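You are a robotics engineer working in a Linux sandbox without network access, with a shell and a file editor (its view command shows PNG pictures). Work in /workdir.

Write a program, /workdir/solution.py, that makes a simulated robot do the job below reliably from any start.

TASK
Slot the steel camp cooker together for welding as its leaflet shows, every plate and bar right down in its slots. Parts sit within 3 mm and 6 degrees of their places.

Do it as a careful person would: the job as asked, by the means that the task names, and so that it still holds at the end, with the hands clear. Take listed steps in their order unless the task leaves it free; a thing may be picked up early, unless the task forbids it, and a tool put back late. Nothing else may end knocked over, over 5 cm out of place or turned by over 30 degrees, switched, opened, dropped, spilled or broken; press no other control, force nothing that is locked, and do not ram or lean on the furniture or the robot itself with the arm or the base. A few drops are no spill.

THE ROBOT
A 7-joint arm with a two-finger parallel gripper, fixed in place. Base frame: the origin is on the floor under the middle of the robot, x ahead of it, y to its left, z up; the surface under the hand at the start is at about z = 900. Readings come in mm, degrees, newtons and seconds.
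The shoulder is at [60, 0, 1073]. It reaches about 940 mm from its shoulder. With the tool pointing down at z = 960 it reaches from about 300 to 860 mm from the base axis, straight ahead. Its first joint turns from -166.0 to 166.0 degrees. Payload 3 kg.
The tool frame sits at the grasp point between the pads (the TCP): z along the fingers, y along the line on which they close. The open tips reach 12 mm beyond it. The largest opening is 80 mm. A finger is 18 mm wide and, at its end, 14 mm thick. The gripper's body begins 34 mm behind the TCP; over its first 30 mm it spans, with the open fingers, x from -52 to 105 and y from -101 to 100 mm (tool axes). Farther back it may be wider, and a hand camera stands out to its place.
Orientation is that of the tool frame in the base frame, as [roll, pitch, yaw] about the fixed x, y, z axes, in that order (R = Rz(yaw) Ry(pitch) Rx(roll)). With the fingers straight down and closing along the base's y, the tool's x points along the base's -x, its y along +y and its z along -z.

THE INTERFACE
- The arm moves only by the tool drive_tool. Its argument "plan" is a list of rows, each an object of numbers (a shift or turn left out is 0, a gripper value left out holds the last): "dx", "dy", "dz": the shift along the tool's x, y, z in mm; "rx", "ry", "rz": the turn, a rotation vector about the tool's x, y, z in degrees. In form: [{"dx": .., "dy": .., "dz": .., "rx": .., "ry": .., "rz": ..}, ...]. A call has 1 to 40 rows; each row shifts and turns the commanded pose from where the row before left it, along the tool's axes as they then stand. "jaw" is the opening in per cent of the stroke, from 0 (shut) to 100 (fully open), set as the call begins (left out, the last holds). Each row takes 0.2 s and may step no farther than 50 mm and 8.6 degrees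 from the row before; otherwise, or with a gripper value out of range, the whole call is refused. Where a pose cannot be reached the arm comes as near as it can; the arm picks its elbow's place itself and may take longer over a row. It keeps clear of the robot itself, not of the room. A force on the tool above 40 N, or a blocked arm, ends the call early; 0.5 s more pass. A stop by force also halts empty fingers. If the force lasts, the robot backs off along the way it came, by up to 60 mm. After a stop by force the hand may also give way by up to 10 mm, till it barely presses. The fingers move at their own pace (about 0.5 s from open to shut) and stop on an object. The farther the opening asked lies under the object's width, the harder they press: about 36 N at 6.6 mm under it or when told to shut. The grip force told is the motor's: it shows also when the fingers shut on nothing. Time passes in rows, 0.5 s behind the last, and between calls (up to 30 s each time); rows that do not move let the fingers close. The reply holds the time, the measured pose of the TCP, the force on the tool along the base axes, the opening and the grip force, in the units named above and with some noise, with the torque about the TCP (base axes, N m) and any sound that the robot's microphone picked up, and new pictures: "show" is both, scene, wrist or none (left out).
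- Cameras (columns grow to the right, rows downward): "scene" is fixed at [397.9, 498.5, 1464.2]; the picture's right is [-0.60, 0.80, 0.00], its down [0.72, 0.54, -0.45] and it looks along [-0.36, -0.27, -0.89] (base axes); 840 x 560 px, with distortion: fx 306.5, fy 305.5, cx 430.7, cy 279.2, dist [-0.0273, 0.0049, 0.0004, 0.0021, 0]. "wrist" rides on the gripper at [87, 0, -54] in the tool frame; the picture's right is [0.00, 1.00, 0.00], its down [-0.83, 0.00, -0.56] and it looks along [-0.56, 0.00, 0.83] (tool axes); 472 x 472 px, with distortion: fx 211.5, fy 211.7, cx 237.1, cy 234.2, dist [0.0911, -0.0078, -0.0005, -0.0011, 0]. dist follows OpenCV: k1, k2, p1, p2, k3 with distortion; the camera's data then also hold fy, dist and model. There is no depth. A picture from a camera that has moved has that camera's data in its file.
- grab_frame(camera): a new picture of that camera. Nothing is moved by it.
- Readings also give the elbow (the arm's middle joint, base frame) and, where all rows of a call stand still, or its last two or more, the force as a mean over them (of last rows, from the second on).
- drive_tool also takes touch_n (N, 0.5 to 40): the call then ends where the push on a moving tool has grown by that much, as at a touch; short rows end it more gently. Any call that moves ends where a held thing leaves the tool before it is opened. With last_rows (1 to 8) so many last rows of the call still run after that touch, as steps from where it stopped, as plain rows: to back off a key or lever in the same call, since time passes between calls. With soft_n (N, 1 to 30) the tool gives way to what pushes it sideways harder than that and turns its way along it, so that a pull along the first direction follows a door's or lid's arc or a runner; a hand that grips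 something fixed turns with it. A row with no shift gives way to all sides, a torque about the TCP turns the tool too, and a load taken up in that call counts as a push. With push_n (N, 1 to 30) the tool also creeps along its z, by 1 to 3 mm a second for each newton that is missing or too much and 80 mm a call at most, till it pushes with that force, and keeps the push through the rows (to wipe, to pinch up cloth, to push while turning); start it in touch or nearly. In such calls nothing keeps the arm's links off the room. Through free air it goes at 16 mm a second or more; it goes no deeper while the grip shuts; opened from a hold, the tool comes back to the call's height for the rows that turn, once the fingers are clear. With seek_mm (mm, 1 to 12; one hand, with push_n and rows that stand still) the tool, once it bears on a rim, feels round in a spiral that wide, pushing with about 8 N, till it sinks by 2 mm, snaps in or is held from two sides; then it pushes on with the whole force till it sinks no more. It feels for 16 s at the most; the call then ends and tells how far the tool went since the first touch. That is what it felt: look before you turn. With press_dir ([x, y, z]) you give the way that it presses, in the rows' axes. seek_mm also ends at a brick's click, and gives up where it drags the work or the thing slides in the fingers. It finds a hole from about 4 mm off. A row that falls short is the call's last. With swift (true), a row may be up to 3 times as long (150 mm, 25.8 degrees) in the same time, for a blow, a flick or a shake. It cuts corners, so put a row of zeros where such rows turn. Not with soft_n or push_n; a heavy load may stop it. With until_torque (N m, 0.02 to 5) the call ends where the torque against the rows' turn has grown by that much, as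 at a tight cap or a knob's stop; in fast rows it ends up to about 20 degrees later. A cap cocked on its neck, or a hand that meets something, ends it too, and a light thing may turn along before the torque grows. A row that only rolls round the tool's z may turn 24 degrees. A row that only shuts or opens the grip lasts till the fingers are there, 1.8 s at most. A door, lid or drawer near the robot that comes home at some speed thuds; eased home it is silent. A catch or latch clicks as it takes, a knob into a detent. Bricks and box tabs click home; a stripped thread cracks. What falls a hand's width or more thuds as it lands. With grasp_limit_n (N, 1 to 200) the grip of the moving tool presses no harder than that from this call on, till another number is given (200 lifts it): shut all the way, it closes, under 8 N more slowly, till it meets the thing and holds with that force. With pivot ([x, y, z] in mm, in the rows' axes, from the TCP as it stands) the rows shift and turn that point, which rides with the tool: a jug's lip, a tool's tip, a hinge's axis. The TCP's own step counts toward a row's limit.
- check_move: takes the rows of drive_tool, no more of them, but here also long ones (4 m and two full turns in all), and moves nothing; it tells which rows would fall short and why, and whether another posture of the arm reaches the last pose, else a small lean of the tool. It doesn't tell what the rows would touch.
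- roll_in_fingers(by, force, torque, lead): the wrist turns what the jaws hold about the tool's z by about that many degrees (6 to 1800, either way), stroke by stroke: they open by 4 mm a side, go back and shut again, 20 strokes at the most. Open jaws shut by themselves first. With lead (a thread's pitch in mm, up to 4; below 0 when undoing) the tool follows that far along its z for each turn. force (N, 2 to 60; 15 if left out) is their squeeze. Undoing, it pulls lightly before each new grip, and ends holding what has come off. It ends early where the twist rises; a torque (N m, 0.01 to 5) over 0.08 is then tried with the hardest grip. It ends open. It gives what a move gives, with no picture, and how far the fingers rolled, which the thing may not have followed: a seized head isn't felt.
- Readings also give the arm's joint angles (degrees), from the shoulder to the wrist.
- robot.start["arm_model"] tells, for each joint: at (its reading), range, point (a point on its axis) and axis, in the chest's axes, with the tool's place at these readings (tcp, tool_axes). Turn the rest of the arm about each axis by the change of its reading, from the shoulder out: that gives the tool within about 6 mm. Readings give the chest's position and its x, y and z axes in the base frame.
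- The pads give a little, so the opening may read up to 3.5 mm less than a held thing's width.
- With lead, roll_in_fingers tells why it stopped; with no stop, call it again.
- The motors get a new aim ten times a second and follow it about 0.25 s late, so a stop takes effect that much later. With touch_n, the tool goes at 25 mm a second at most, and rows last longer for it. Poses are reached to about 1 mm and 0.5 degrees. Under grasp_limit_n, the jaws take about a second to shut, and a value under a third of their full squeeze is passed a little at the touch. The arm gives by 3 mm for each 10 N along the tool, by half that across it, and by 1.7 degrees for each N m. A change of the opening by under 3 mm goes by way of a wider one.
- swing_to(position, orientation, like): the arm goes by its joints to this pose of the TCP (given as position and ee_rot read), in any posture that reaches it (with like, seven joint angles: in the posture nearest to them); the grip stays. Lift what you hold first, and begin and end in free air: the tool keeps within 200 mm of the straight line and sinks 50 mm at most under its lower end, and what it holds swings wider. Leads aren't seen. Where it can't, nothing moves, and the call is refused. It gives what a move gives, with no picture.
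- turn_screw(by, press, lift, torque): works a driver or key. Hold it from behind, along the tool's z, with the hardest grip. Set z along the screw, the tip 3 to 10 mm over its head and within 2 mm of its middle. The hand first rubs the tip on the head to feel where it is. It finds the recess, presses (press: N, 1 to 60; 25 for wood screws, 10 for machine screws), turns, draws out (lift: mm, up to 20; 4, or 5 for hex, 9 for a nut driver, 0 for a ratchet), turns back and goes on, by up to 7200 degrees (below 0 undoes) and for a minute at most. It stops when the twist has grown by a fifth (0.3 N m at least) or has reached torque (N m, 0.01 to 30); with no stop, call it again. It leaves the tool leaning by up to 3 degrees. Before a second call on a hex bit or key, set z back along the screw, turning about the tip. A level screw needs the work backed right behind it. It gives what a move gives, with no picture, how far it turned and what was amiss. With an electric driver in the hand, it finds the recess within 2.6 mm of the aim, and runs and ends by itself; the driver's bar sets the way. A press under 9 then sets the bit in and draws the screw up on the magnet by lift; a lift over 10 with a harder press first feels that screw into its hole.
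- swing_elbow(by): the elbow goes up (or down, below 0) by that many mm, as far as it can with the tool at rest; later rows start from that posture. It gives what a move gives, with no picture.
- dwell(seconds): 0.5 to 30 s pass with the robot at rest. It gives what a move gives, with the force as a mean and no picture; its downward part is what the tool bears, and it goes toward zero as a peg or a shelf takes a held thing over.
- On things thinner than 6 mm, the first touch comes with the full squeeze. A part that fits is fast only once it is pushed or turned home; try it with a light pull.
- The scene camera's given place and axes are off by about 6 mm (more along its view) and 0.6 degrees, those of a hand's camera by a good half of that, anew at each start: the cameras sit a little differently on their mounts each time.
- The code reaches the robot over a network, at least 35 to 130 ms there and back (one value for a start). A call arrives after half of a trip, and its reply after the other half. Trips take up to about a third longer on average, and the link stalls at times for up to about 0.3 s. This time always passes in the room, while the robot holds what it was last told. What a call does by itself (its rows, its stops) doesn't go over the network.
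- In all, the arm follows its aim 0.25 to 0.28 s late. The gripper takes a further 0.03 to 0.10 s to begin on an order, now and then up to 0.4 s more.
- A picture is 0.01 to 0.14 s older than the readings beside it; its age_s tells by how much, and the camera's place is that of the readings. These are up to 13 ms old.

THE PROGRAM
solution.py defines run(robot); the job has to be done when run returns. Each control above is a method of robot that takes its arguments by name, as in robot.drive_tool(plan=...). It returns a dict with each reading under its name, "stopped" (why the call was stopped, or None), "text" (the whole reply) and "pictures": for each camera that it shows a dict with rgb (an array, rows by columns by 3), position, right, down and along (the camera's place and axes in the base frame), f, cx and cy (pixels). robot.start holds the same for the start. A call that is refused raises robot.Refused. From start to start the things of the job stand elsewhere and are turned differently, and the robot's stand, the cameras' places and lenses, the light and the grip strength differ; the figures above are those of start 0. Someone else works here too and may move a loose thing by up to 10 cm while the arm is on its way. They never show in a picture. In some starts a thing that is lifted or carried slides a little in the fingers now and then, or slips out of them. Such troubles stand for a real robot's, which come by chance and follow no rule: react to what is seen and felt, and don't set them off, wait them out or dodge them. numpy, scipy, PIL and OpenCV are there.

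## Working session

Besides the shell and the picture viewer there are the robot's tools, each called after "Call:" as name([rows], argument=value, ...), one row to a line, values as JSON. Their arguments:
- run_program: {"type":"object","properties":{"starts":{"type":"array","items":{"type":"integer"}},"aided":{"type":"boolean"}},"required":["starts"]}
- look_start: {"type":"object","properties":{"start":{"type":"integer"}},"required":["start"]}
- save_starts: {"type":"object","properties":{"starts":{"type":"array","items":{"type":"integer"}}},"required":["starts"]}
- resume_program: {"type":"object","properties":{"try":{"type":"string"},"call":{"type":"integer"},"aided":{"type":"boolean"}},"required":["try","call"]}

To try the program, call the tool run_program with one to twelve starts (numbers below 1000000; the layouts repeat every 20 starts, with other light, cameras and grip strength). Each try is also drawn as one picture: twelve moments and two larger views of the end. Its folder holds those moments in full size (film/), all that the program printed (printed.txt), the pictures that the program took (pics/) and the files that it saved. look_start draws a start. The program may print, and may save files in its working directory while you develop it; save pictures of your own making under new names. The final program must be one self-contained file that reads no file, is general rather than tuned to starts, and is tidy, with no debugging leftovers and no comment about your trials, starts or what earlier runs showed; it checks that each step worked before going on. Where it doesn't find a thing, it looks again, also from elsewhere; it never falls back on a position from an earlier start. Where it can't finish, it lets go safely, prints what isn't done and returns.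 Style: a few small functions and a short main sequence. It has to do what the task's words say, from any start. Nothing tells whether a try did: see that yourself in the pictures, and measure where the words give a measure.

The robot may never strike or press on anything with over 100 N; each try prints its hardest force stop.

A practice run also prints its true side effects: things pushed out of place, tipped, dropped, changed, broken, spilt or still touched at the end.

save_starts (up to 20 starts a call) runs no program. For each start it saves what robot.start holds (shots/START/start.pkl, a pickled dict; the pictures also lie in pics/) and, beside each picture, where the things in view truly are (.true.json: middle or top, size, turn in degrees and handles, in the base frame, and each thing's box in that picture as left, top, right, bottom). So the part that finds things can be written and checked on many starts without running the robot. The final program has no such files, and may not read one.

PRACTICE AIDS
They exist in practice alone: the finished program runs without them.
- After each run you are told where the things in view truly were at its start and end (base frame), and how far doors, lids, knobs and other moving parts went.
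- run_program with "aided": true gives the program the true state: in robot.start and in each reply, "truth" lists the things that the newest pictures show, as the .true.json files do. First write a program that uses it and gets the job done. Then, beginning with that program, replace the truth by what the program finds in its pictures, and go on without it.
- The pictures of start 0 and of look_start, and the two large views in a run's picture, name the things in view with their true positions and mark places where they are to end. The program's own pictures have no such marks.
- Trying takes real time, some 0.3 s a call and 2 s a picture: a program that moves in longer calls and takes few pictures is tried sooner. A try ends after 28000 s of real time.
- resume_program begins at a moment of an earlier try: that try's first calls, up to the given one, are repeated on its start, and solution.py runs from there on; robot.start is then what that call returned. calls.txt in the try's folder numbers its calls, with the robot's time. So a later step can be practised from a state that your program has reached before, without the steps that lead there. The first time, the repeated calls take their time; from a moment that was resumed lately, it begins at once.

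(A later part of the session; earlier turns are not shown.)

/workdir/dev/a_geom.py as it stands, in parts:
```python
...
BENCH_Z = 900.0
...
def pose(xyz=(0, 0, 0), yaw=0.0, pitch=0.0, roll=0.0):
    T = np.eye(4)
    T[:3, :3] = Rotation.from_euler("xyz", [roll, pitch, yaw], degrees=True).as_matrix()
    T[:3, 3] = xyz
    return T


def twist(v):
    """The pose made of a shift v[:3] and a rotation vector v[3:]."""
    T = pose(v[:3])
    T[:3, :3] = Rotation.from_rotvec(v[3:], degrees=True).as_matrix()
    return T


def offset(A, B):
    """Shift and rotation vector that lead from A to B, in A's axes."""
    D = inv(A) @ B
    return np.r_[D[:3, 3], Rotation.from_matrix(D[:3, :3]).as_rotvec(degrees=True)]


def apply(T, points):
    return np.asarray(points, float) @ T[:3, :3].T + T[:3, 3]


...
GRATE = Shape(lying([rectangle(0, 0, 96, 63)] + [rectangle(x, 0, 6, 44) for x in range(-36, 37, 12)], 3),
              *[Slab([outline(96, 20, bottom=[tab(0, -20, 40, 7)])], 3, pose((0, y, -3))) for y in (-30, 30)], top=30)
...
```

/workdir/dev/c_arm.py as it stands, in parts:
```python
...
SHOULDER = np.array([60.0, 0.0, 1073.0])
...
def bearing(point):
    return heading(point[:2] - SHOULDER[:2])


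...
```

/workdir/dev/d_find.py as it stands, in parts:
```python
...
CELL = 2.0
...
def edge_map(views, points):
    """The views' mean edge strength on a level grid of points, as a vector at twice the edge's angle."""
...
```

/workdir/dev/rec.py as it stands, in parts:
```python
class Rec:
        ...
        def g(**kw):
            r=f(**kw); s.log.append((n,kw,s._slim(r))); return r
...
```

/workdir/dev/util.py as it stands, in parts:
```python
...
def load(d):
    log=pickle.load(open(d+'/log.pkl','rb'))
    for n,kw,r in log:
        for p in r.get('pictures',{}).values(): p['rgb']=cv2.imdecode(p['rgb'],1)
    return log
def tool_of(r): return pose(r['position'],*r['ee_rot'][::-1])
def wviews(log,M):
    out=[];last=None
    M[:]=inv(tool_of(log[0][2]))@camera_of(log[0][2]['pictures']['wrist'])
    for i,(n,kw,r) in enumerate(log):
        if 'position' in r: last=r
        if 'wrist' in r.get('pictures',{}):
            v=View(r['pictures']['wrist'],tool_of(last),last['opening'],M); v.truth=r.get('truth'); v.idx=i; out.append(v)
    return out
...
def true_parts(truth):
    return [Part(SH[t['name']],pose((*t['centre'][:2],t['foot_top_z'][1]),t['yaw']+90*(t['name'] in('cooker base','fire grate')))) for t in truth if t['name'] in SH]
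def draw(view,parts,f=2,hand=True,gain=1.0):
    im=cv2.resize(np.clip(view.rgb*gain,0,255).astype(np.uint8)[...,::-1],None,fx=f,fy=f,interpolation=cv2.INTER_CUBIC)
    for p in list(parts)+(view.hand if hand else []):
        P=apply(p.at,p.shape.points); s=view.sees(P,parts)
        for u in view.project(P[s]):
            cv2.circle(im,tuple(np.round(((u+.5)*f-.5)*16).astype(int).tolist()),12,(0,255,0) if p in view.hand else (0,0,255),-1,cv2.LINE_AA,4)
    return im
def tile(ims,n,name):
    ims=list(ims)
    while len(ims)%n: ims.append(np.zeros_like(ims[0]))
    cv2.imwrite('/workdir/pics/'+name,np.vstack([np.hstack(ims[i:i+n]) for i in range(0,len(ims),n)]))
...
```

Call:
run_program(starts=[0,1,6,8,11,15], aided=true)

```text
start 0: the program ran to its end; ended at 609 s after 252 calls; force stops 0; side effects: none; picture: runs/008_start0/film.png
truly, at the start (base frame, mm): cooker base middle [438.0, 383.0, 913.0], turned 128.0 degrees; fire grate middle [424.0, 135.0, 915.0], turned -143.0 degrees; side plate middle [196.0, 408.0, 960.0], turned -45.0 degrees; side plate middle [238.0, 450.0, 960.0], turned -45.0 degrees; door plate middle [281.0, 493.0, 954.0], turned -45.0 degrees; vent plate middle [323.0, 535.0, 954.0], turned -45.0 degrees; pot bar middle [532.0, 192.0, 919.0], turned -45.0 degrees; pot bar middle [567.0, 228.0, 919.0], turned -45.0 degrees; pot bar middle [603.0, 263.0, 919.0], turned -45.0 degrees
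truly, at the end (base frame, mm): cooker base middle [438.0, 383.0, 913.0], turned 128.0 degrees; fire grate middle [438.0, 383.0, 934.0], turned 128.0 degrees; side plate middle [404.0, 426.0, 971.0], turned 38.0 degrees; side plate middle [471.0, 340.0, 971.0], turned -142.0 degrees; door plate middle [394.0, 349.0, 976.0], turned 128.0 degrees; vent plate middle [481.0, 417.0, 976.0], turned -52.0 degrees; pot bar middle [461.0, 401.0, 1024.0], turned -52.0 degrees; pot bar middle [438.0, 383.0, 1024.0], turned -52.0 degrees; pot bar middle [414.0, 364.0, 1024.0], turned -52.0 degrees; cooker leaflet middle [665.0, 606.0, 1220.0], turned -46.0 degrees; ear defenders middle [721.0, 438.0, 941.0], turned 45.0 degrees; knurled lock nut middle [691.0, 61.0, 1021.0], turned -45.0 degrees; new grinding disc middle [691.0, 61.0, 1011.0], turned -45.0 degrees
first side plate: it is no longer where it was
first side plate: the hand met something

start 1: the program ran to its end; ended at 337 s after 171 calls; force stops 8, the hardest at 43 N; side effects: cs side1 is still touched; picture: runs/008_start1/film.png
truly, at the start (base frame, mm): cooker base middle [396.0, 414.0, 913.0], turned 53.0 degrees; fire grate middle [641.0, 188.0, 915.0], turned 121.0 degrees; side plate middle [267.0, 549.0, 960.0], turned -45.0 degrees; side plate middle [309.0, 592.0, 960.0], turned -45.0 degrees; door plate middle [352.0, 634.0, 954.0], turned -45.0 degrees; vent plate middle [394.0, 677.0, 954.0], turned -45.0 degrees; pot bar middle [603.0, 334.0, 919.0], turned -45.0 degrees; pot bar middle [638.0, 369.0, 919.0], turned -45.0 degrees; pot bar middle [673.0, 404.0, 919.0], turned -45.0 degrees
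truly, at the end (base frame, mm): cooker base middle [396.0, 414.0, 913.0], turned 53.0 degrees; fire grate middle [396.0, 414.0, 934.0], turned 53.0 degrees; side plate middle [429.0, 458.0, 971.0], turned -36.0 degrees; side plate middle [364.0, 371.0, 971.0], turned -37.0 degrees; door plate middle [352.0, 634.0, 954.0], turned -45.0 degrees; vent plate middle [394.0, 677.0, 954.0], turned -45.0 degrees; pot bar middle [603.0, 334.0, 919.0], turned -45.0 degrees; pot bar middle [638.0, 369.0, 919.0], turned -45.0 degrees; pot bar middle [673.0, 404.0, 919.0], turned -45.0 degrees; burnt brush block middle [673.0, 114.0, 914.0], turned -45.0 degrees; knurled lock nut middle [762.0, 203.0, 1021.0], turned -45.0 degrees; new grinding disc middle [762.0, 203.0, 1011.0], turned -45.0 degrees
second side plate: it does not enter its slots
second side plate: it sticks in its slots
second side plate: it sticks in its slots
second side plate: it does not enter its slots
second side plate: it does not enter its slots
the second side plate could not be put in

start 6: the program ran to its end; ended at 507 s after 226 calls; force stops 0; side effects: none; picture: runs/008_start6/film.png
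truly, at the start (base frame, mm): cooker base middle [564.0, 498.0, 913.0], turned -40.0 degrees; fire grate middle [663.0, 194.0, 915.0], turned 174.0 degrees; side plate middle [337.0, 549.0, 960.0], turned -45.0 degrees; side plate middle [380.0, 592.0, 960.0], turned -45.0 degrees; door plate middle [422.0, 634.0, 954.0], turned -45.0 degrees; vent plate middle [465.0, 677.0, 954.0], turned -45.0 degrees; pot bar middle [673.0, 334.0, 919.0], turned -45.0 degrees; pot bar middle [709.0, 369.0, 919.0], turned -45.0 degrees; pot bar middle [744.0, 404.0, 919.0], turned -45.0 degrees
truly, at the end (base frame, mm): cooker base middle [564.0, 498.0, 913.0], turned -40.0 degrees; fire grate middle [564.0, 498.0, 934.0], turned -40.0 degrees; side plate middle [522.0, 533.0, 971.0], turned -130.0 degrees; side plate middle [606.0, 462.0, 971.0], turned -130.0 degrees; door plate middle [529.0, 456.0, 976.0], turned -40.0 degrees; vent plate middle [599.0, 540.0, 976.0], turned 140.0 degrees; pot bar middle [583.0, 520.0, 1024.0], turned -40.0 degrees; pot bar middle [564.0, 498.0, 1024.0], turned -40.0 degrees; pot bar middle [545.0, 475.0, 1024.0], turned -40.0 degrees; cooker leaflet middle [805.0, 741.0, 1220.0], turned -45.0 degrees; ear defenders middle [863.0, 580.0, 941.0], turned 45.0 degrees; burnt brush block middle [744.0, 114.0, 914.0], turned -45.0 degrees

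start 8: the program ran to its end; ended at 520 s after 233 calls; force stops 0; side effects: none; picture: runs/008_start8/film.png
truly, at the start (base frame, mm): cooker base middle [524.0, 536.0, 913.0], turned 41.0 degrees; fire grate middle [413.0, 431.0, 915.0], turned 50.0 degrees; side plate middle [302.0, 585.0, 960.0], turned -45.0 degrees; side plate middle [344.0, 627.0, 960.0], turned -45.0 degrees; door plate middle [387.0, 670.0, 954.0], turned -45.0 degrees; vent plate middle [429.0, 712.0, 954.0], turned -45.0 degrees; pot bar middle [638.0, 369.0, 919.0], turned -45.0 degrees; pot bar middle [673.0, 404.0, 919.0], turned -45.0 degrees; pot bar middle [709.0, 440.0, 919.0], turned -45.0 degrees
truly, at the end (base frame, mm): cooker base middle [524.0, 536.0, 913.0], turned 41.0 degrees; fire grate middle [524.0, 535.0, 934.0], turned 41.0 degrees; side plate middle [483.0, 499.0, 971.0], turned -49.0 degrees; side plate middle [565.0, 572.0, 971.0], turned -49.0 degrees; door plate middle [560.0, 494.0, 976.0], turned -138.0 degrees; vent plate middle [489.0, 578.0, 976.0], turned -139.0 degrees; pot bar middle [504.0, 558.0, 1024.0], turned -139.0 degrees; pot bar middle [525.0, 536.0, 1024.0], turned -139.0 degrees; pot bar middle [544.0, 513.0, 1024.0], turned -138.0 degrees; cooker leaflet middle [770.0, 777.0, 1220.0], turned -45.0 degrees; knurled lock nut middle [797.0, 238.0, 1021.0], turned -45.0 degrees; new grinding disc middle [797.0, 238.0, 1011.0], turned -45.0 degrees; ear defenders middle [827.0, 615.0, 941.0], turned 45.0 degrees; burnt brush block middle [709.0, 150.0, 914.0], turned -45.0 degrees

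start 11: the program ran to its end; ended at 380 s after 158 calls; force stops 0; side effects: cs vent is still touched; picture: runs/008_start11/film.png
truly, at the start (base frame, mm): cooker base middle [663.0, 96.0, 913.0], turned -11.0 degrees; fire grate middle [592.0, -169.0, 915.0], turned -157.0 degrees; side plate middle [627.0, 300.0, 960.0], turned -90.0 degrees; side plate middle [687.0, 300.0, 960.0], turned -90.0 degrees; door plate middle [747.0, 300.0, 954.0], turned -90.0 degrees; vent plate middle [807.0, 300.0, 954.0], turned -90.0 degrees; pot bar middle [712.0, -90.0, 919.0], turned -90.0 degrees; pot bar middle [762.0, -90.0, 919.0], turned -90.0 degrees; pot bar middle [812.0, -90.0, 919.0], turned -90.0 degrees
truly, at the end (base frame, mm): cooker base middle [663.0, 96.0, 913.0], turned -11.0 degrees; fire grate middle [663.0, 96.0, 934.0], turned -11.0 degrees; side plate middle [613.0, 106.0, 971.0], turned -101.0 degrees; side plate middle [721.0, 85.0, 971.0], turned -101.0 degrees; door plate middle [747.0, 300.0, 954.0], turned -90.0 degrees; vent plate middle [673.0, 151.0, 1026.0], turned -11.0 degrees; pot bar middle [712.0, -90.0, 919.0], turned -90.0 degrees; pot bar middle [762.0, -90.0, 919.0], turned -90.0 degrees; pot bar middle [812.0, -90.0, 919.0], turned -90.0 degrees; left workbench drawer middle [695.0, -21.0, 778.0], slid to 0.0 (shut 0.0, open 415.0); cooker leaflet middle [1094.0, 105.0, 1220.0], turned -90.0 degrees; ear defenders middle [1020.0, -50.0, 941.0], turned 0.0 degrees
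truly, parts that move: left workbench drawer slides from 0 (shut) to 415 (open) mm: 0 at the start, 0 to 0 on the way, 0 at the end
vent plate: it sticks in its slots
vent plate: it sticks in its slots
vent plate: it sticks in its slots
vent plate: it sticks in its slots
vent plate: it sticks in its slots
the vent plate could not be put in

start 15: the program ran to its end; ended at 186 s after 67 calls; force stops 1, the hardest at 40 N; side effects: ag disc is still touched; picture: runs/008_start15/film.png
truly, at the start (base frame, mm): cooker base middle [538.0, 463.0, 913.0], turned -51.0 degrees; fire grate middle [640.0, 138.0, 915.0], turned 175.0 degrees; side plate middle [302.0, 514.0, 960.0], turned -45.0 degrees; side plate middle [344.0, 556.0, 960.0], turned -45.0 degrees; door plate middle [387.0, 599.0, 954.0], turned -45.0 degrees; vent plate middle [429.0, 641.0, 954.0], turned -45.0 degrees; pot bar middle [638.0, 298.0, 919.0], turned -45.0 degrees; pot bar middle [673.0, 334.0, 919.0], turned -45.0 degrees; pot bar middle [709.0, 369.0, 919.0], turned -45.0 degrees
truly, at the end (base frame, mm): cooker base middle [538.0, 463.0, 913.0], turned -51.0 degrees; fire grate middle [640.0, 138.0, 915.0], turned 175.0 degrees; side plate middle [302.0, 514.0, 960.0], turned -45.0 degrees; side plate middle [344.0, 556.0, 960.0], turned -45.0 degrees; door plate middle [387.0, 599.0, 954.0], turned -45.0 degrees; vent plate middle [429.0, 641.0, 954.0], turned -45.0 degrees; pot bar middle [638.0, 298.0, 919.0], turned -45.0 degrees; pot bar middle [673.0, 334.0, 919.0], turned -45.0 degrees; pot bar middle [709.0, 369.0, 919.0], turned -45.0 degrees; burnt brush block middle [709.0, 79.0, 914.0], turned -45.0 degrees; new grinding disc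 middle [797.0, 167.0, 1011.0], turned -45.0 degrees; clogged dust filter middle [751.0, 37.0, 914.0], turned -45.0 degrees; service cover middle [940.0, 24.0, 982.0], turned -45.0 degrees; ear defenders middle [827.0, 544.0, 941.0], turned 45.0 degrees
grate: the hand met something
grate: the hand met something
grate: the arm was stopped on its way
grate: the hand met something
grate: the hand met something
the grate could not be put in
```

```bash
cd /workdir; head -42 runs/008_start0/notes.txt | cut -c1-200; echo; sed -n '/second side/,$p' runs/008_start1/notes.txt | head -50 | cut -c1-230
```

```text
calib views 7
calib views 7
base [437.47 382.69 924.85   0.    -0.    38.05] 0.9 [ 84.87  -2.18 -55.08 -34.46   0.12  90.13]
 row [ 237.93  450.81 1013.98    0.03    0.1   134.83] 0.79
 row [ 323.1   535.73 1003.07    0.03   -0.06  134.96] 0.87
 row [602.62 262.21 932.93  -0.02   0.04 134.83] 0.93
 row [423.44 134.39 928.87   0.03   0.27 127.54] 0.83
windows [np.float64(0.26550615072562156), np.float64(0.5530681251909879)]
grate call 20 t 68.2
 plan 138.71640607229187 [ 24.   0.  -8. 180.  20.   0.]
 pick fit [423.74 134.54 929.17  -0.09   0.19 127.51] 0.89
 pick fit [423.59 134.65 929.45  -0.14   0.07 127.43] 0.89
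 pick fit [423.44 134.58 929.5   -0.12  -0.01 127.47] 0.87
 before close [ 0.23  0.64  0.35  0.31 -0.11 -0.07] [ 0.05  0.25  0.09 -0.02  0.    0.  ] [33.7, -12.8, -5.8, 158.8, -37.1, 36.6, 111.2]
 closed [ 0.24  0.5   0.45  0.27 -0.11 -0.16] [-0.24  0.2   0.21  0.02  0.03 -0.03] 63.1
 lifted [-0.16 -0.21 -2.08  0.04  0.01  0.01] 63.1
 searched [ 0.  0.  0.  0. -0.  0.]
 in hand [ 0.16  0.1  -0.06 -0.03 -0.15  0.01] 0.83 [ 0.28 -0.14 -1.82  0.03 -0.01 -0.01] 63.1 [159.7, -44.5, -89.9, 88.2, -30.3, 105.6, -134.4] 41
 unsearched [ 0.16  0.1  -0.06 -0.03 -0.15  0.01] 0.83 true (array([0.58, 0.01, 0.74]), 0)
 base moved [ 0.06  0.1   0.    0.   -0.    0.19] 0.85
  at 3 [ 0.26 -0.14  9.43 -0.4  -0.06 -0.3 ] [ 0.03 -0.09 -1.99  0.03 -0.02  0.04]
  probe 0 [-0.39  0.42  3.13 -0.31 -0.06 -0.04] [ 2.54  2.23 -0.6   0.07 -0.06  0.07]
  down [ 0.47 -0.39  1.17 -0.03  0.04 -0.14] [-2.1  -2.58 12.25  0.17  0.13 -0.03]
  relax [ 0.39 -0.28  1.17 -0.03  0.04 -0.24] [0.91 1.   6.49 0.18 0.07 0.  ]
 placed [ 0.16 -0.04  0.54 -0.04 -0.13 -0.2 ] 0.88
first side plate call 52 t 148.3
 plan 0.15257394056814236 [  0.   0. -16. 180.   0. 180.]
 pick fit [ 194.88  408.14 1014.2     0.14   -0.03  134.79] 0.81
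 pick fit [ 195.52  408.12 1014.34    0.22   -0.05  134.19] 0.36
TROUBLE it is no longer where it was 58
 plan 361.28304538752957 [  0.   0. -16. 180. -20.   0.]
 pick fit [ 194.14  408.24 1013.81    0.13   -0.09  134.96] 0.91
 pick fit [ 195.89  408.25 1013.9     0.04   -0.09  134.92] 0.83
  STOP stopped in row 3: the force on the tool changed by as much as was asked; the commanded pose now lies on the row's line, as far along as the tool got [ 185.   400.4 1027.5  180.   -20.1  135.5] 
TROUBLE the hand met something 72
 plan 281.7867213411067 [  0.   0. -16. 180.  14. 180.]
 pick fit [ 196.07  408.26 1014.59    0.09   -0.11  135.01] 0.88
 pick fit [ 196.06  408.38 1014.48    0.12   -0.11  134.99] 0.93
 pick fit [ 196.16  408.44 1014.82    0.04   -0.05  134.98] 0.95
 before close [ 0.73 -0.43  0.87  0.05  0.35  0.07] [ 0.49  0.04  0.11  0.03 -0.01 -0.04] [97.4, -19.0, -29.7, 150.4, 5.0, 40.8, -70.0]
 closed [ 0.8  -0.22  0.85 -0.15  0.35  0.07] [-0.42 -0.81  0.1  -0.08  0.03  0.02] 4.1
 lifted [ 0.16  0.23 -4.74 -0.01  0.    0.  ] 4.1

second side plate call 73 t 174.9
 plan 0.14089819184283192 [  0.   0. -16. 180.   0. 180.]
 pick fit [ 308.94  592.27 1016.01    0.04   -0.03  135.09] 0.85
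 pick fit [ 309.01  592.05 1016.41    0.19   -0.03  134.95] 0.84
 pick fit [ 309.1   592.28 1016.51    0.28    0.01  134.96] 0.89
 before close [ 0.05 -0.31 -0.1   0.08 -0.01 -0.04] [-0.15  0.05 -0.07  0.   -0.01 -0.01] [54.7, 20.6, 13.9, 101.9, -5.6, 58.3, -64.2]
 closed [-0.02  0.75 -0.09  0.18 -0.01 -0.04] [ 0.3   0.09  0.15  0.03 -0.01 -0.02] 4.0
 lifted [ 0.44 -0.37 -4.34 -0.03 -0.03  0.01] 3.9
 searched [ 1.  0. -8.  0.  1. -0.]
 in hand [ 0.55 -0.15 -8.13  0.03  0.76  0.  ] 0.62 [-0.24 -0.41 -4.5   0.01  0.04  0.01] 3.9 [42.5, -10.8, 8.1, 133.8, 1.5, 57.2, -93.9] 87
 unsearched [ 0.09 -0.09 -0.04  0.01  0.3   0.01] 0.44 true (array([ -0.65,   0.15, -16.71]), 0)
 base moved [-0.1  -0.03 -0.   -0.   -0.    0.16] 0.84
  at 2 [-0.02  0.05 15.99 -0.09  0.12  0.12] [-0.1  -0.22 -3.71 -0.03 -0.03 -0.02]
  probe 0 [ 0.11 -0.39 15.89 -0.19  0.02  0.12] [-1.07 -0.73 15.02 -0.17  0.    0.08]
  probe -0.8 [ 0.31 -0.61 15.99  0.11 -0.08  0.02] [-2.42 -2.01 14.95 -0.31  0.13  0.07]
  probe -1.6 [ 0.31 -1.11 15.89  0.11 -0.08  0.02] [-2.34 -2.18 15.09 -0.28  0.16  0.03]
  probe 0.4 [ 0.5  -0.47 16.   -0.19 -0.18  0.02] [-0.88 -0.81 15.31 -0.18 -0.02 -0.02]
  probe 1.0 [ 0.52 -0.33 16.   -0.19 -0.18  0.02] [-0.8  -0.45 15.25 -0.04  0.09  0.01]
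  probe 1.8 [ 0.32 -0.23 16.   -0.49 -0.18  0.01] [ 0.22  0.31 14.7  -0.01 -0.07 -0.05]
  probe 2.6 [ 0.38  0.02 16.   -0.59 -0.18  0.01] [ 0.79  1.21 14.3   0.19  0.12  0.09]
  probe 3.4 [ 0.34  0.24 16.   -0.59 -0.18  0.01] [ 0.91  1.23 13.78  0.19  0.07  0.13]
  probe -1.0 [ 0.43 -1.23 15.99  0.21 -0.18  0.02] [-2.43 -2.41 15.36 -0.24  0.2  -0.04]
  probe -1.8 [ 0.39 -1.51 15.99  0.21 -0.18  0.02] [-2.35 -2.55 15.02 -0.3   0.14 -0.11]
  probe -2.6 [ 0.33 -2.26 16.    0.31 -0.18  0.02] [-2.58 -2.59 15.44 -0.34  0.19  0.02]
  probe -3.4 [ 0.33 -2.26 16.    0.31 -0.18  0.02] [-2.62 -2.48 15.09 -0.25  0.27  0.08]
TROUBLE it does not enter its slots 102
 searched [ 1.  0. -9. -0.  1.  0.]
 in hand [ 0.34 -0.1  -9.21  0.03  0.81 -0.02] 0.67 [-0.21 -0.19 -4.37  0.   -0.03  0.02] 3.8 [41.7, -11.0, 8.8, 133.8, 2.1, 57.1, -94.3] 106
 unsearched [ 0.6  -0.08 -0.11  0.03  1.03 -0.  ] 0.49 true (array([ -0.85,   0.42, -17.27]), 1)
 base moved [ 0.06  0.19 -0.   -0.   -0.    0.09] 0.87
  STOP stopped in row 4: the force on the tool passed its limit at 43 N (the readings are from after the stop); the commanded pose is now the measured one [ 363.8  371.9 1037.7 -179.7    1.5  -36.8] [ 1.1  -2.6   0.   -0.01  0.07 
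  STOP stopped in row 4: the force on the tool passed its limit at 41 N (the readings are from after the stop); the commanded pose is now the measured one [ 364.1  371.8 1037.4 -179.4    1.5  -36.6] [-0.2  -0.3  -1.8  -0.05  0.03 
  STOP stopped in row 2: the force on the tool passed its limit at 43 N (the readings are from after the stop); the commanded pose is now the measured one [ 364.7  371.3 1037.3 -179.3    1.   -36.6] [ 0.6  -0.9  -1.1  -0.03 -0.01 
  at 9 [-0.3  -3.91 25.81 -1.06  0.15 -0.01] [-0.92  0.92 32.28 -0.03 -0.13  0.02]
  STOP stopped in row 3: the force on the tool passed its limit at 40 N (the readings are from after the stop); the commanded pose is now the measured one [ 364.5  371.  1037.6 -179.1    0.9  -36.6] [-0.6  -0.6  -1.8  -0.1  -0.04 
  probe 0 [-0.76 -3.8  26.21 -0.86  0.45 -0.  ] [  0.32  -1.52 -34.08  -0.07   0.09  -0.08]
  STOP stopped in row 9: the force on the tool changed by as much as was asked; the commanded pose now lies on the row's line, as far along as the tool got [ 364.4  370.8 1037.5 -179.4    1.1  -36.7] [ 1.8  -0.9  -3.5   0.01  0.01
  down [-0.47 -3.08 26.1  -0.56  0.25 -0.1 ] [  2.72  -1.82 -35.78   0.04   0.14  -0.04]
TROUBLE it sticks in its slots 118
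 searched [ 0.  0. -7.  0. -0.  0.]
 in hand [ 0.32 -0.06 -7.23  0.03  0.03 -0.02] 0.63 [-0.04  0.02 -4.74  0.01  0.    0.  ] 3.8 [40.5, -10.6, 9.2, 133.3, 3.7, 57.6, -96.1] 122
 unsearched [ 0.12 -0.08 -0.23  0.03 -0.26 -0.02] 0.55 true (array([  0.43,  -0.02, -16.07]), 1)
 base moved [ 0.1   0.19 -0.    0.   -0.    0.04] 0.84
  STOP stopped in row 4: the force on the tool passed its limit at 41 N (the readings are from after the stop); the commanded pose is now the measured one [ 364.2  372.3 1037.3 -179.5    1.   -36.7] [ 0.5  -0.6  -2.1  -0.16 -0.16 
  STOP stopped in row 2: the force on the tool passed its limit at 42 N (the readings are from after the stop); the commanded pose is now the measured one [ 364.4  371.9 1037.3 -179.1    1.   -36.2] [ 1.    1.4  -1.1   0.03  0.   
  STOP stopped in row 4: the force on the tool passed its limit at 41 N (the readings are from after the stop); the commanded pose is now the measured one [ 364.   371.1 1037.2 -178.9    0.8  -36.4] [-2.6   4.9  40.01 -0.01 -0.03 
  at 9 [-0.04 -3.79 25.58 -0.93  0.19  0.18] [-1.84  2.79 30.37  0.11 -0.04  0.02]
  STOP stopped in row 5: the force on the tool passed its limit at 43 N (the readings are from after the stop); the commanded pose is now the measured one [ 364.9  371.6 1037.3 -179.1    0.6  -36.4] [ 1.1   0.6  -1.5   0.09 -0.04 
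  probe 0 [-0.6  -4.55 25.68 -0.83  0.49  0.18] [  2.94  -2.19 -31.87  -0.02   0.    -0.04]
  STOP stopped in row 9: the force on the tool changed by as much as was asked; the commanded pose now lies on the row's line, as far along as the tool got [ 364.2  370.9 1037.2 -179.4    0.6  -36.4] [-0.5   0.2  -1.5  -0.06 -0.01
```

```bash
cd /workdir; sed -n '/second side/,$p' runs/008_start11/notes.txt | head -48 | cut -c1-200; echo;  sed -n '/^grate/,$p' runs/008_start15/notes.txt | head -12 | sed 's/stopped in row.*got//' | cut -c1-200
```

```text
second side plate call 80 t 190.1
 plan 0.09218245104614818 [  0.   0. -16. 180.   0. 180.]
 pick fit [ 687.31  299.94 1014.79   -0.18    0.01   89.8 ] 0.89
 pick fit [ 687.35  299.92 1015.05   -0.25   -0.01   89.78] 0.75
 pick fit [ 687.55  299.96 1014.92   -0.09   -0.03   89.81] 0.83
 before close [-0.03  0.38 -0.18  0.11 -0.27 -0.09] [ 0.18 -0.16  0.05 -0.01  0.01 -0.02] [43.1, 31.1, -22.0, 87.7, 12.7, 63.3, -71.6]
 closed [ 0.07  0.58 -0.18  0.01 -0.27 -0.09] [-0.37 -0.24  0.08 -0.01  0.05  0.03] 4.1
 lifted [-0.25  0.13 -4.19  0.01  0.01  0.04] 4.1
 searched [-1. -0.  1.  0. -0. -0.]
 in hand [-0.12 -0.3   0.48  0.03 -0.31 -0.02] 0.84 [ 0.31  0.01 -4.75  0.02  0.   -0.01] 4.1 [32.1, 23.5, -29.5, 93.0, 12.5, 66.8, -79.3] 94
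 unsearched [ 0.06 -0.3  -0.02  0.05  0.07 -0.02] 0.94 true (array([-0.07, -0.5 ,  0.08]), 0)
 base moved [ 0.21 -0.23 -0.    0.    0.   -0.3 ] 0.67
  at 2 [-0.48 -0.21 16.55 -0.05 -0.06 -0.07] [ 0.15 -0.15 -4.32  0.02  0.01 -0.03]
  probe 0 [-0.02 -0.53  9.05 -0.05 -0.06 -0.07] [-0.66  0.32 -0.24 -0.03  0.02  0.04]
  down [-0.21 -0.23  0.45 -0.15 -0.06 -0.07] [-0.96  0.05  9.07 -0.2   0.1  -0.12]
  relax [-0.21  0.12  0.65 -0.25 -0.06  0.03] [ 0.74 -0.38  6.77  0.07 -0.11  0.21]
 placed [-0.19 -0.12  0.49  0.02 -0.01 -0.1 ] 0.85
vent plate call 103 t 234.5
 plan 3.4477419193216594 [  0.   0. -16. 180. -20.   0.]
 pick fit [ 806.38  300.18 1004.42   -0.02   -0.05   89.82] 0.95
 pick fit [ 806.43  299.87 1004.36   -0.02   -0.05   89.78] 0.9
 pick fit [ 806.32  300.01 1004.34   -0.02   -0.05   89.83] 0.98
 before close [-0.11  0.08  0.22 -0.03  0.15 -0.15] [0.24 0.09 0.13 0.   0.   0.03] [32.9, 56.6, -31.2, 51.1, 46.9, 75.6, 93.9]
 closed [-0.36  0.18  0.02 -0.03 -0.15  0.13] [ 0.21  0.31  0.17 -0.04  0.    0.04] 4.0
 lifted [ 0.32 -0.24 -4.04  0.02  0.    0.02] 4.0
 searched [ 6. -0.  9. -0.  3. -0.]
 in hand [6.87 0.15 5.19 0.   4.13 0.02] 0.65 [-0.03  0.15 -4.27 -0.01 -0.01 -0.03] 4.0 [33.1, 32.2, -33.5, 65.4, 21.9, 106.4, 14.6] 117
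 unsearched [0.23 0.23 3.57 0.   3.21 0.01] 0.83 true (array([-0.43, -0.17, -0.04]), 0)
 base moved [-0.07  0.3   0.    0.    0.    0.12] 0.7
  at 2 [  0.22  -0.04 105.26   0.19  -0.24   0.03] [-0.25 -0.25 -4.54 -0.01  0.02  0.  ]
  probe 0 [ 0.07 -0.06 97.47 -0.18  0.16  0.08] [ 0.12 -0.06  0.29 -0.01  0.02 -0.02]
  down [-2.16 -0.73  4.67 -0.27  0.16  0.04] [-8.1   0.19 16.24 -0.06  0.13  0.  ]
TROUBLE it sticks in its slots 123
 searched [ 5.  0. -0.  0.  1. -0.]
 in hand [ 5.56  0.04 -0.36  0.01  2.61 -0.04] 0.85 [ 0.41  0.33 -4.41 -0.01 -0.02 -0.01] 4.0 [31.3, 35.9, -34.1, 60.0, 24.7, 111.5, 14.3] 127
 unsearched [ 1.06  0.03  0.21  0.01  2.78 -0.03] 0.94 true (array([ 0.96, -0.36, -4.52]), 0)
 base moved [ 0.27  0.52 -0.   -0.   -0.   -0.02] 0.78
  at 2 [ -0.68   0.2  105.38   0.1    0.14  -0.03] [-0.15 -0.18 -4.47  0.   -0.03 -0.04]
  probe 0 [-0.07  0.21 97.18  0.1   0.14 -0.03] [0.53 0.02 0.1  0.03 0.04 0.06]
  STOP stopped in row 39: the force on the tool changed by as much as was asked; the commanded pose now lies on the row's line, as far along as the tool got [ 672.9  150.7 1059.5  179.9  -25.2  169. ]
  down [-0.81 -0.35 53.99 -0.08  0.64 -0.12] [ 0.45  0.08  3.17 -0.04 -0.12  0.05]
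TROUBLE it sticks in its slots 132
 searched [1. 0. 1. 0. 2. 0.]
 in hand [ 2.    0.08 -0.94 -0.    2.73 -0.01] 0.93 [ 0.01  0.18 -4.3  -0.02  0.01 -0.01] 4.0 [27.1, 38.5, -30.0, 54.9, 24.9, 116.2, 15.4] 136
 unsearched [ 0.79  0.05 -0.77  0.01  1.34 -0.03] 0.94 true (array([ 1.2 ,  0.15, -3.94]), 2)
 base moved [ 0.26  0.66 -0.    0.    0.    0.09] 0.74
  at 2 [ -0.22  -0.06 105.11   0.03   0.08   0.09] [ 0.02  0.09 -4.4   0.   -0.01  0.01]
  probe 0 [ 0.23 -0.27 97.51  0.03  0.08  0.09] [ 0.   -0.1   0.04  0.01  0.02 -0.03]

grate call 20 t 68.1
 plan 76.34072455790744 [ 24.   0.  -8. 180. -20. 180.]
 pick fit [640.31 137.25 928.61   0.12  -0.14  84.39] 0.78
  STOP  [ 642.   162.8  979.1 -179.7  -19.7  -95.9] [-1.6   0.7   1.    0.04 -0.26  0.02]
TROUBLE the hand met something 30
 plan 74.3409774370545 [ 24.   0.  -8. 180. -20. 180.]
 pick fit [640.13 137.16 929.03   0.14  -0.16  84.24] 0.8
  STOP  [639.5 159.1 978.4 179.8 -20.1 -95.3] [-0.7  -0.6  -0.6   0.02 -0.02  0.03]
TROUBLE the hand met something 40
 plan 72.34111174361023 [ 24.   0.  -8. 180. -20. 180.]
  STOP stopped in row 30: the force on the tool passed its limit at 40 N (the readings are from after the stop); the commanded pose is now the measured one [644.3 163.1 983.9 179.7 -20.  -95.3] [-6.45
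TROUBLE the arm was stopped on its way 48
```

```bash
cd /workdir/dev; cat >> util.py <<'E'
import re
def mount_of(d):
    l=[x for x in open(d+'/notes.txt') if x.startswith('base [')][-1]
    a,b=[np.array(g.split(),float) for g in re.findall(r'\[(.*?)\]',l)]
    return pose(b[:3],*b[:2:-1]),pose(a[:3],*a[:2:-1])
def run_views(name):
    d='/workdir/runs/'+name; log=load(d); M=np.eye(4); V=wviews(log,M); M[:],B=mount_of(d)
    return log,{v.idx:v for v in V},B
E
cat > show.py <<'E'
from util import *
# usage: show.py ncols scale run:idx,idx ...
n,f=int(sys.argv[1]),float(sys.argv[2]); ims=[]
for a in sys.argv[3:]:
    r,ids=a.split(':'); log,I,B=run_views(r)
    for i in map(int,ids.split(',')):
        k=max(j for j in I if j<=i); v=I[k]
        im=draw(v,true_parts(v.truth) if os.environ.get('T') else [],f,False,1.2); cv2.putText(im,f'{r}:{k}',(5,20),0,.6,(0,0,255),2); ims.append(im)
tile(ims,n,'o.png')
E
python show.py 3 1.3 008_start0:56,58 008_start1:87 008_start11:117,127 008_start15:24
```

```text
(no output)
```

View /workdir/pics/o.png

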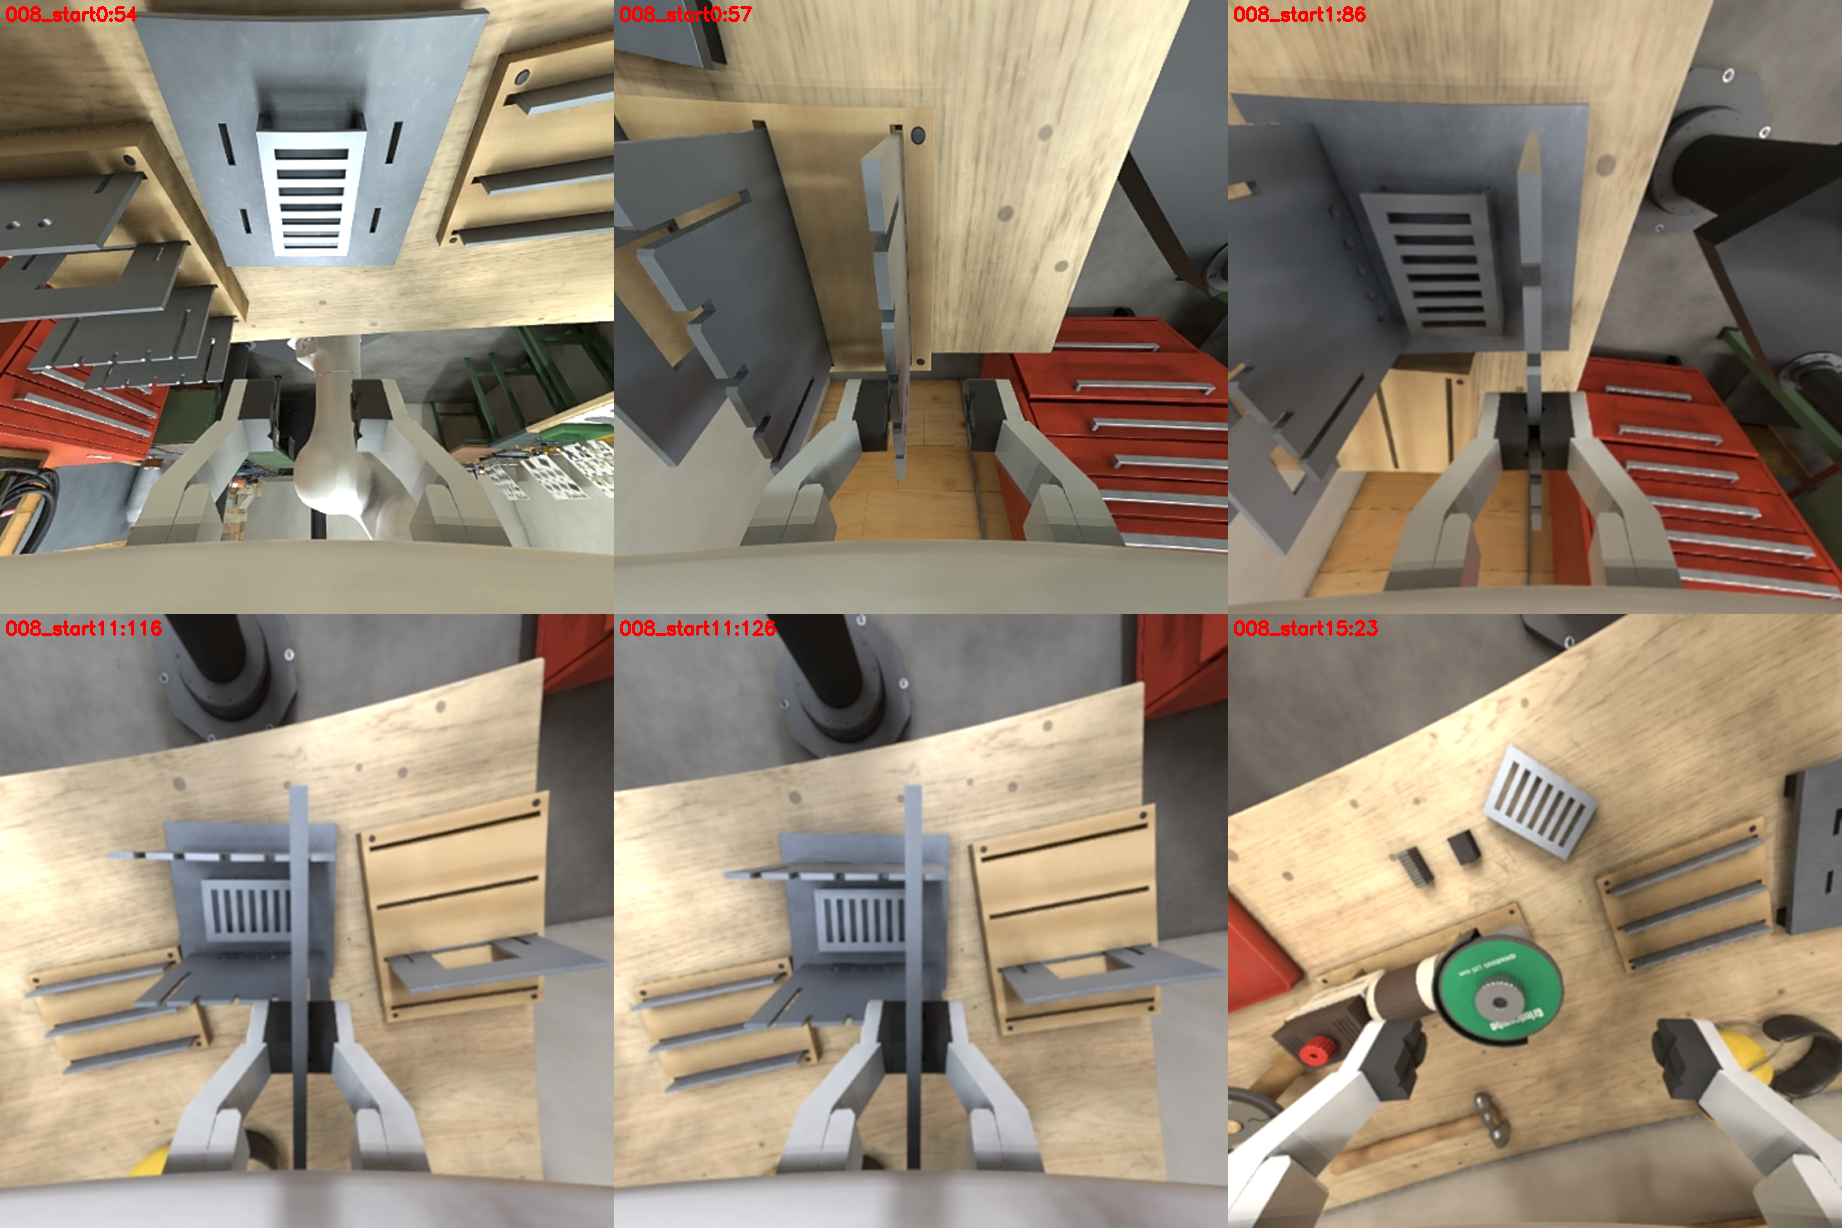

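View /workdir/runs/008_start15/film.png

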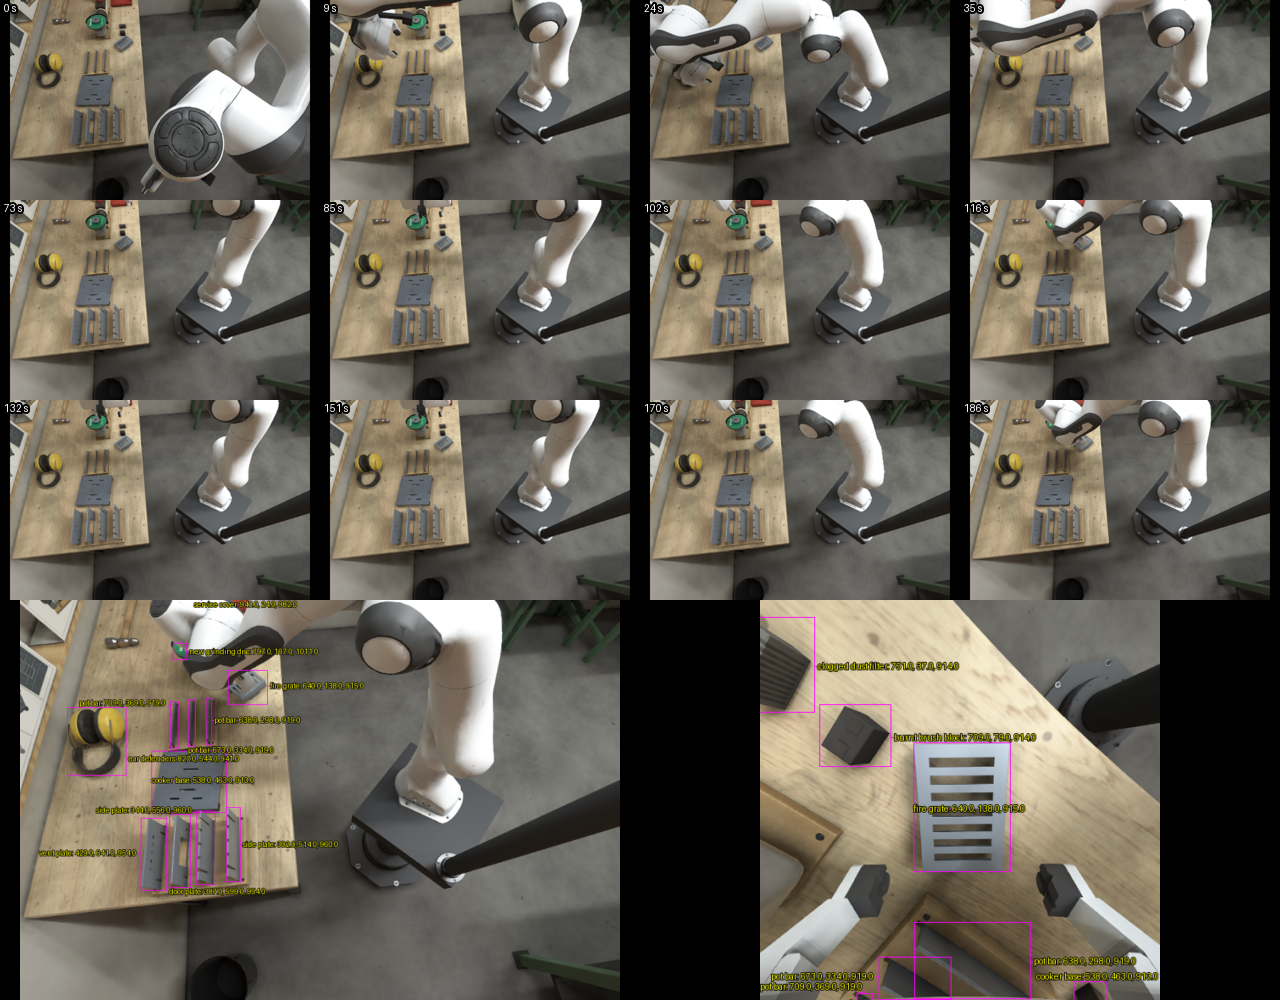

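```bash
cd /workdir/dev; cat > t16.py <<'E'
from util import *
for name in sys.argv[1:]:
    log=load('/workdir/runs/'+name); aim=tool_of(log[0][2]); print(name); t0=0
    for i,(n,kw,r) in enumerate(log[:130]):
        if n!='drive_tool': continue
        for row in kw['plan']: aim=aim@twist(np.array([row.get(k,0) for k in ('dx','dy','dz','rx','ry','rz')]))
        if r['stopped']: aim=tool_of(r)
        e=offset(aim,tool_of(r)); T=tool_of(r)
        el=apply(inv(pose(SHOULDER,bearing(T[:3,3]))),r['elbow'])
        if (len(kw['plan'])>12 or 'show' in kw) and (norm(e[:3])>2.5 or abs(el[1])>110): print(i,len(kw['plan']),round(r['time']-t0,1),e.round(1),np.round(r['joint angles']),el.round(),r['text'].split('\n')[0][:60] if not r['text'].startswith('time') else '')
        t0=r['time']
E
python t16.py 008_start0 008_start8 | cut -c1-170
cat > t17.py <<'E'
from util import *
ims=[]
for name in ('008_start15','008_start1','008_start0','008_start8','008_start6','008_start11'):
    log,I,B=run_views(name); vs=[v for k,v in I.items() if k>19][:3]; P=true_parts(vs[0].truth); g=[p for p in P if p.shape is GRATE][0]
    ticks=np.arange(-200,200,CELL); H=np.zeros((200,200)); t=time.time()
    for z in BENCH_Z+np.arange(45,160,4):
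        pts=np.dstack(np.meshgrid(g.at[0,3]+ticks,g.at[1,3]+ticks,[z]))
        H[norm(edge_map(vs,pts),axis=2)>0.62]=z-BENCH_Z
    im=cv2.applyColorMap((H*1.6).astype(np.uint8),cv2.COLORMAP_JET); im[H==0]=0
    for u in ((apply(g.at,g.shape.points)-g.at[:3,3])/2+100).astype(int): im[u[1],u[0]]=255
    ims.append(cv2.resize(im[::-1],None,fx=2.5,fy=2.5,interpolation=0))
tile(ims,3,'o.png'); print(time.time()-t)
E
python t17.py
```

```text
008_start0
7 1 0.9 [-0.9 -2.6  0.9 -0.2 -0.   0.2] [ 60.  -3. -14. 122.  -1.  61.  81.] [ 64.  -5. 321.] 
14 18 4.3 [ 2.5  0.4 -1.1  0.  -0.2  0.2] [  70.   -5.  -23.  123.   -2.   61. -163.] [ 55. -10. 318.] 
15 1 0.8 [ 2.5  0.4 -1.2  0.  -0.2  0.2] [  70.   -5.  -23.  123.   -2.   61. -163.] [ 55. -10. 318.] 
16 31 23.8 [ 3.6 -2.  -0.8 -0.  -0.1  0.1] [ 76.  26. -15.  77.   6.  93.  -3.] [208.  22. 249.] 
17 1 0.8 [ 3.6 -2.1 -0.8 -0.  -0.1  0.1] [ 76.  26. -15.  77.   6.  93.  -3.] [208.  22. 249.] 
20 19 4.6 [ 1.2 -1.   0.   0.2 -0.1  0.2] [ 65. -44. -37. 136. -32.  89. -50.] [ -58. -166.  273.] 
21 1 0.8 [ 1.2 -1.   0.   0.1 -0.1  0.3] [ 65. -44. -37. 136. -32.  89. -50.] [ -58. -166.  273.] 
36 40 8.7 [0.3 0.6 1.3 0.  0.1 0.2] [ 144.  -39.  -85.   98.  -20.   94. -109.] [ 120. -173.  253.] 
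37 15 1.8 [ -69.8    8.2 -160.     4.6    0.1   12.3] [ 164.  -45.  -92.   82.  -31.  108. -136.] [ 180. -156.  225.] 
38 1 0.8 [ -69.9    8.1 -160.1    4.6    0.1   12.3] [ 164.  -45.  -92.   82.  -31.  108. -135.] [ 180. -156.  225.] 
40 1 0.9 [ -69.2    5.8 -160.5    4.6    0.1   12.3] [ 160.  -44.  -90.   88.  -30.  106. -134.] [ 169. -166.  225.] 
41 40 9.0 [ -70.3    5.4 -162.5    4.4    0.4   12.7] [ 161.  -50.  -96.   99.  -38.   95. -139.] [ 180. -189.  197.] 
42 28 6.2 [ -70.4    5.5 -163.6    4.8    0.6   12.5] [ 163.  -55. -101.  102.  -44.   90. -142.] [ 198. -198.  166.] 
47 14 3.4 [ -72.6    6.3 -167.6    4.8    0.4   12.3] [ 164.  -60. -100.  102.  -48.   91. -141.] [ 205. -210.  144.] 
51 1 0.9 [ -72.8    5.3 -161.4    4.8    0.5   12.4] [ 162.  -58.  -97.  101.  -46.   94. -141.] [ 195. -204.  162.] 
53 30 1.3 [ 192.6 -177.1  -41.3  -14.4  -16.4  -82. ] [ 163.  -53.  -90.   90.  -41.  106. -142.] [ 191. -182.  191.] 
54 1 0.8 [ 192.3 -177.2  -40.9  -14.5  -16.4  -82. ] [ 164.  -53.  -90.   90.  -41.  107. -142.] [ 193. -182.  191.] 
55 40 8.7 [ 149.1 -125.2  -43.1  -14.6  -16.6  -82.2] [141. -43. -73. 128. -33.  76. -84.] [  52. -207.  251.] 
56 32 7.1 [ 205.  -176.1  -42.7  -14.6  -16.4  -82.1] [132. -35. -56. 144. -32.  62. -37.] [ -15. -156.  285.] 
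57 1 0.8 [ 205.  -176.1  -42.7  -14.6  -16.4  -82.1] [132. -35. -56. 144. -32.  62. -37.] [ -15. -156.  285.] 
58 25 7.5 [ 166.6 -247.    18.6    2.1  -18.4  -83.1] [  41.   27.    3.   65.    1.   98. -180.] [218.  -8. 243.] 
59 1 0.8 [ 166.7 -246.9   18.6    2.1  -18.4  -83. ] [  41.   27.    3.   65.    1.   98. -180.] [218.  -8. 243.] 
60 15 3.7 [  25.1 -219.9  -44.9   -0.1    1.2  -85.1] [  52.   10.    1.   85.   -8.   99. -114.] [132.   6. 299.] 
61 1 0.8 [  25.1 -219.8  -44.9   -0.1    1.2  -85.1] [  52.   10.    1.   85.   -8.   99. -114.] [132.   6. 299.] 
62 17 4.1 [-326.7 -118.1 -104.4    8.3   21.5  -82.1] [ 51.  19. -11.  72.  -4. 116. -58.] [179.  21. 272.] 
63 1 0.8 [-326.7 -118.1 -104.4    8.3   21.5  -82.1] [ 51.  19. -11.  72.  -4. 116. -58.] [179.  21. 272.] 
65 16 2.2 [-154.2  196.2 -209.1   43.    17.1  -92.7] [ 48.  48. -13.  25.   5. 144. -20.] [289.   4. 151.] 
66 1 0.8 [-154.1  196.  -209.4   43.    17.2  -92.7] [ 47.  48. -13.  25.   5. 144. -20.] [290.   5. 153.] 
67 40 8.7 [ -73.   133.  -183.2   43.    17.2  -92.7] [ 54.   3.  -8. 106.  18.  96.  34.] [ 99. -10. 312.] 
68 40 8.7 [-149.3  169.  -212.4   43.    16.9  -93.1] [ 59. -20.   3. 145.  27.  55.  83.] [-31.  10. 326.] 
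70 1 0.8 [-164.6  198.7 -213.4   43.    17.4  -93.3] [ 60. -22.   7. 151.  30.  48.  92.] [-42.  19. 321.] 
88 23 5.3 [ 2.3  3.5 -2.2 -0.4 -0.2  0.5] [ 102.   11.  -55.  109.   10.   79. -174.] [120.  37. 301.] 
89 1 0.8 [ 2.3  3.6 -2.3 -0.4 -0.2  0.5] [ 102.   11.  -55.  109.   10.   79. -174.] [120.  37. 301.] 
97 14 3.4 [-1.5  1.1 -3.8 -0.2 -0.   0.2] [  97.   17.  -51.  111.   16.   72. -179.] [144.  58. 286.] 
103 22 5.1 [ 2.4 -1.1  0.1  0.   0.1  0.3] [102. -12. -32. 132.  -8.  58. -61.] [ 30. -35. 325.] 
104 1 0.8 [ 2.4 -1.1  0.1  0.   0.1  0.3] [102. -12. -32. 132.  -8.  58. -61.] [ 30. -35. 325.] 
120 14 3.4 [ 0.7 -0.6 -4.8  0.4  0.   0.2] [ 76.   2. -36. 127.   1.  52.   1.] [ 91.   4. 315.] 
126 24 5.4 [ 2.4 -2.3  3.5 -0.1  0.3  0.4] [ 86.  11. -24. 110.   5.  61. -74.] [137.  23. 297.] 
127 1 0.9 [ 2.4 -2.3  3.4 -0.1  0.3  0.4] [ 86.  11. -24. 110.   5.  61. -74.] [137.  23. 297.] 
008_start8
44 14 3.4 [-2.5 -1.1 -4.1  0.1  0.1 -0.2] [  56.   37.  -17.   87.   35.   62. -107.] [255.  19. 207.] 
53 1 0.7 [-2.7 -1.   0.4 -0.2  0.  -0.1] [ 80.  17. -13. 102.   4.  61. -70.] [171.  20. 278.] 
59 16 3.8 [-2.4  0.3  1.4 -0.1  0.2  0.1] [ 68.  20. -19.  93.   7.  68. -84.] [182.  27. 268.] 
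60 1 0.8 [-2.4  0.3  1.4 -0.1  0.2  0.1] [ 68.  20. -19.  93.   7.  68. -84.] [182.  27. 268.] 
68 14 3.4 [-1.7 -0.3 -4.1  0.  -0.2  0.1] [ 68.  23. -21.  98.   9.  61. -87.] [196.  30. 262.] 
102 15 3.5 [-1.5  0.3 -3.6 -0.1 -0.2  0.1] [ 59.  47. -19.  58.  14.  77. -88.] [285.  28. 155.] 
0.9276139736175537
```

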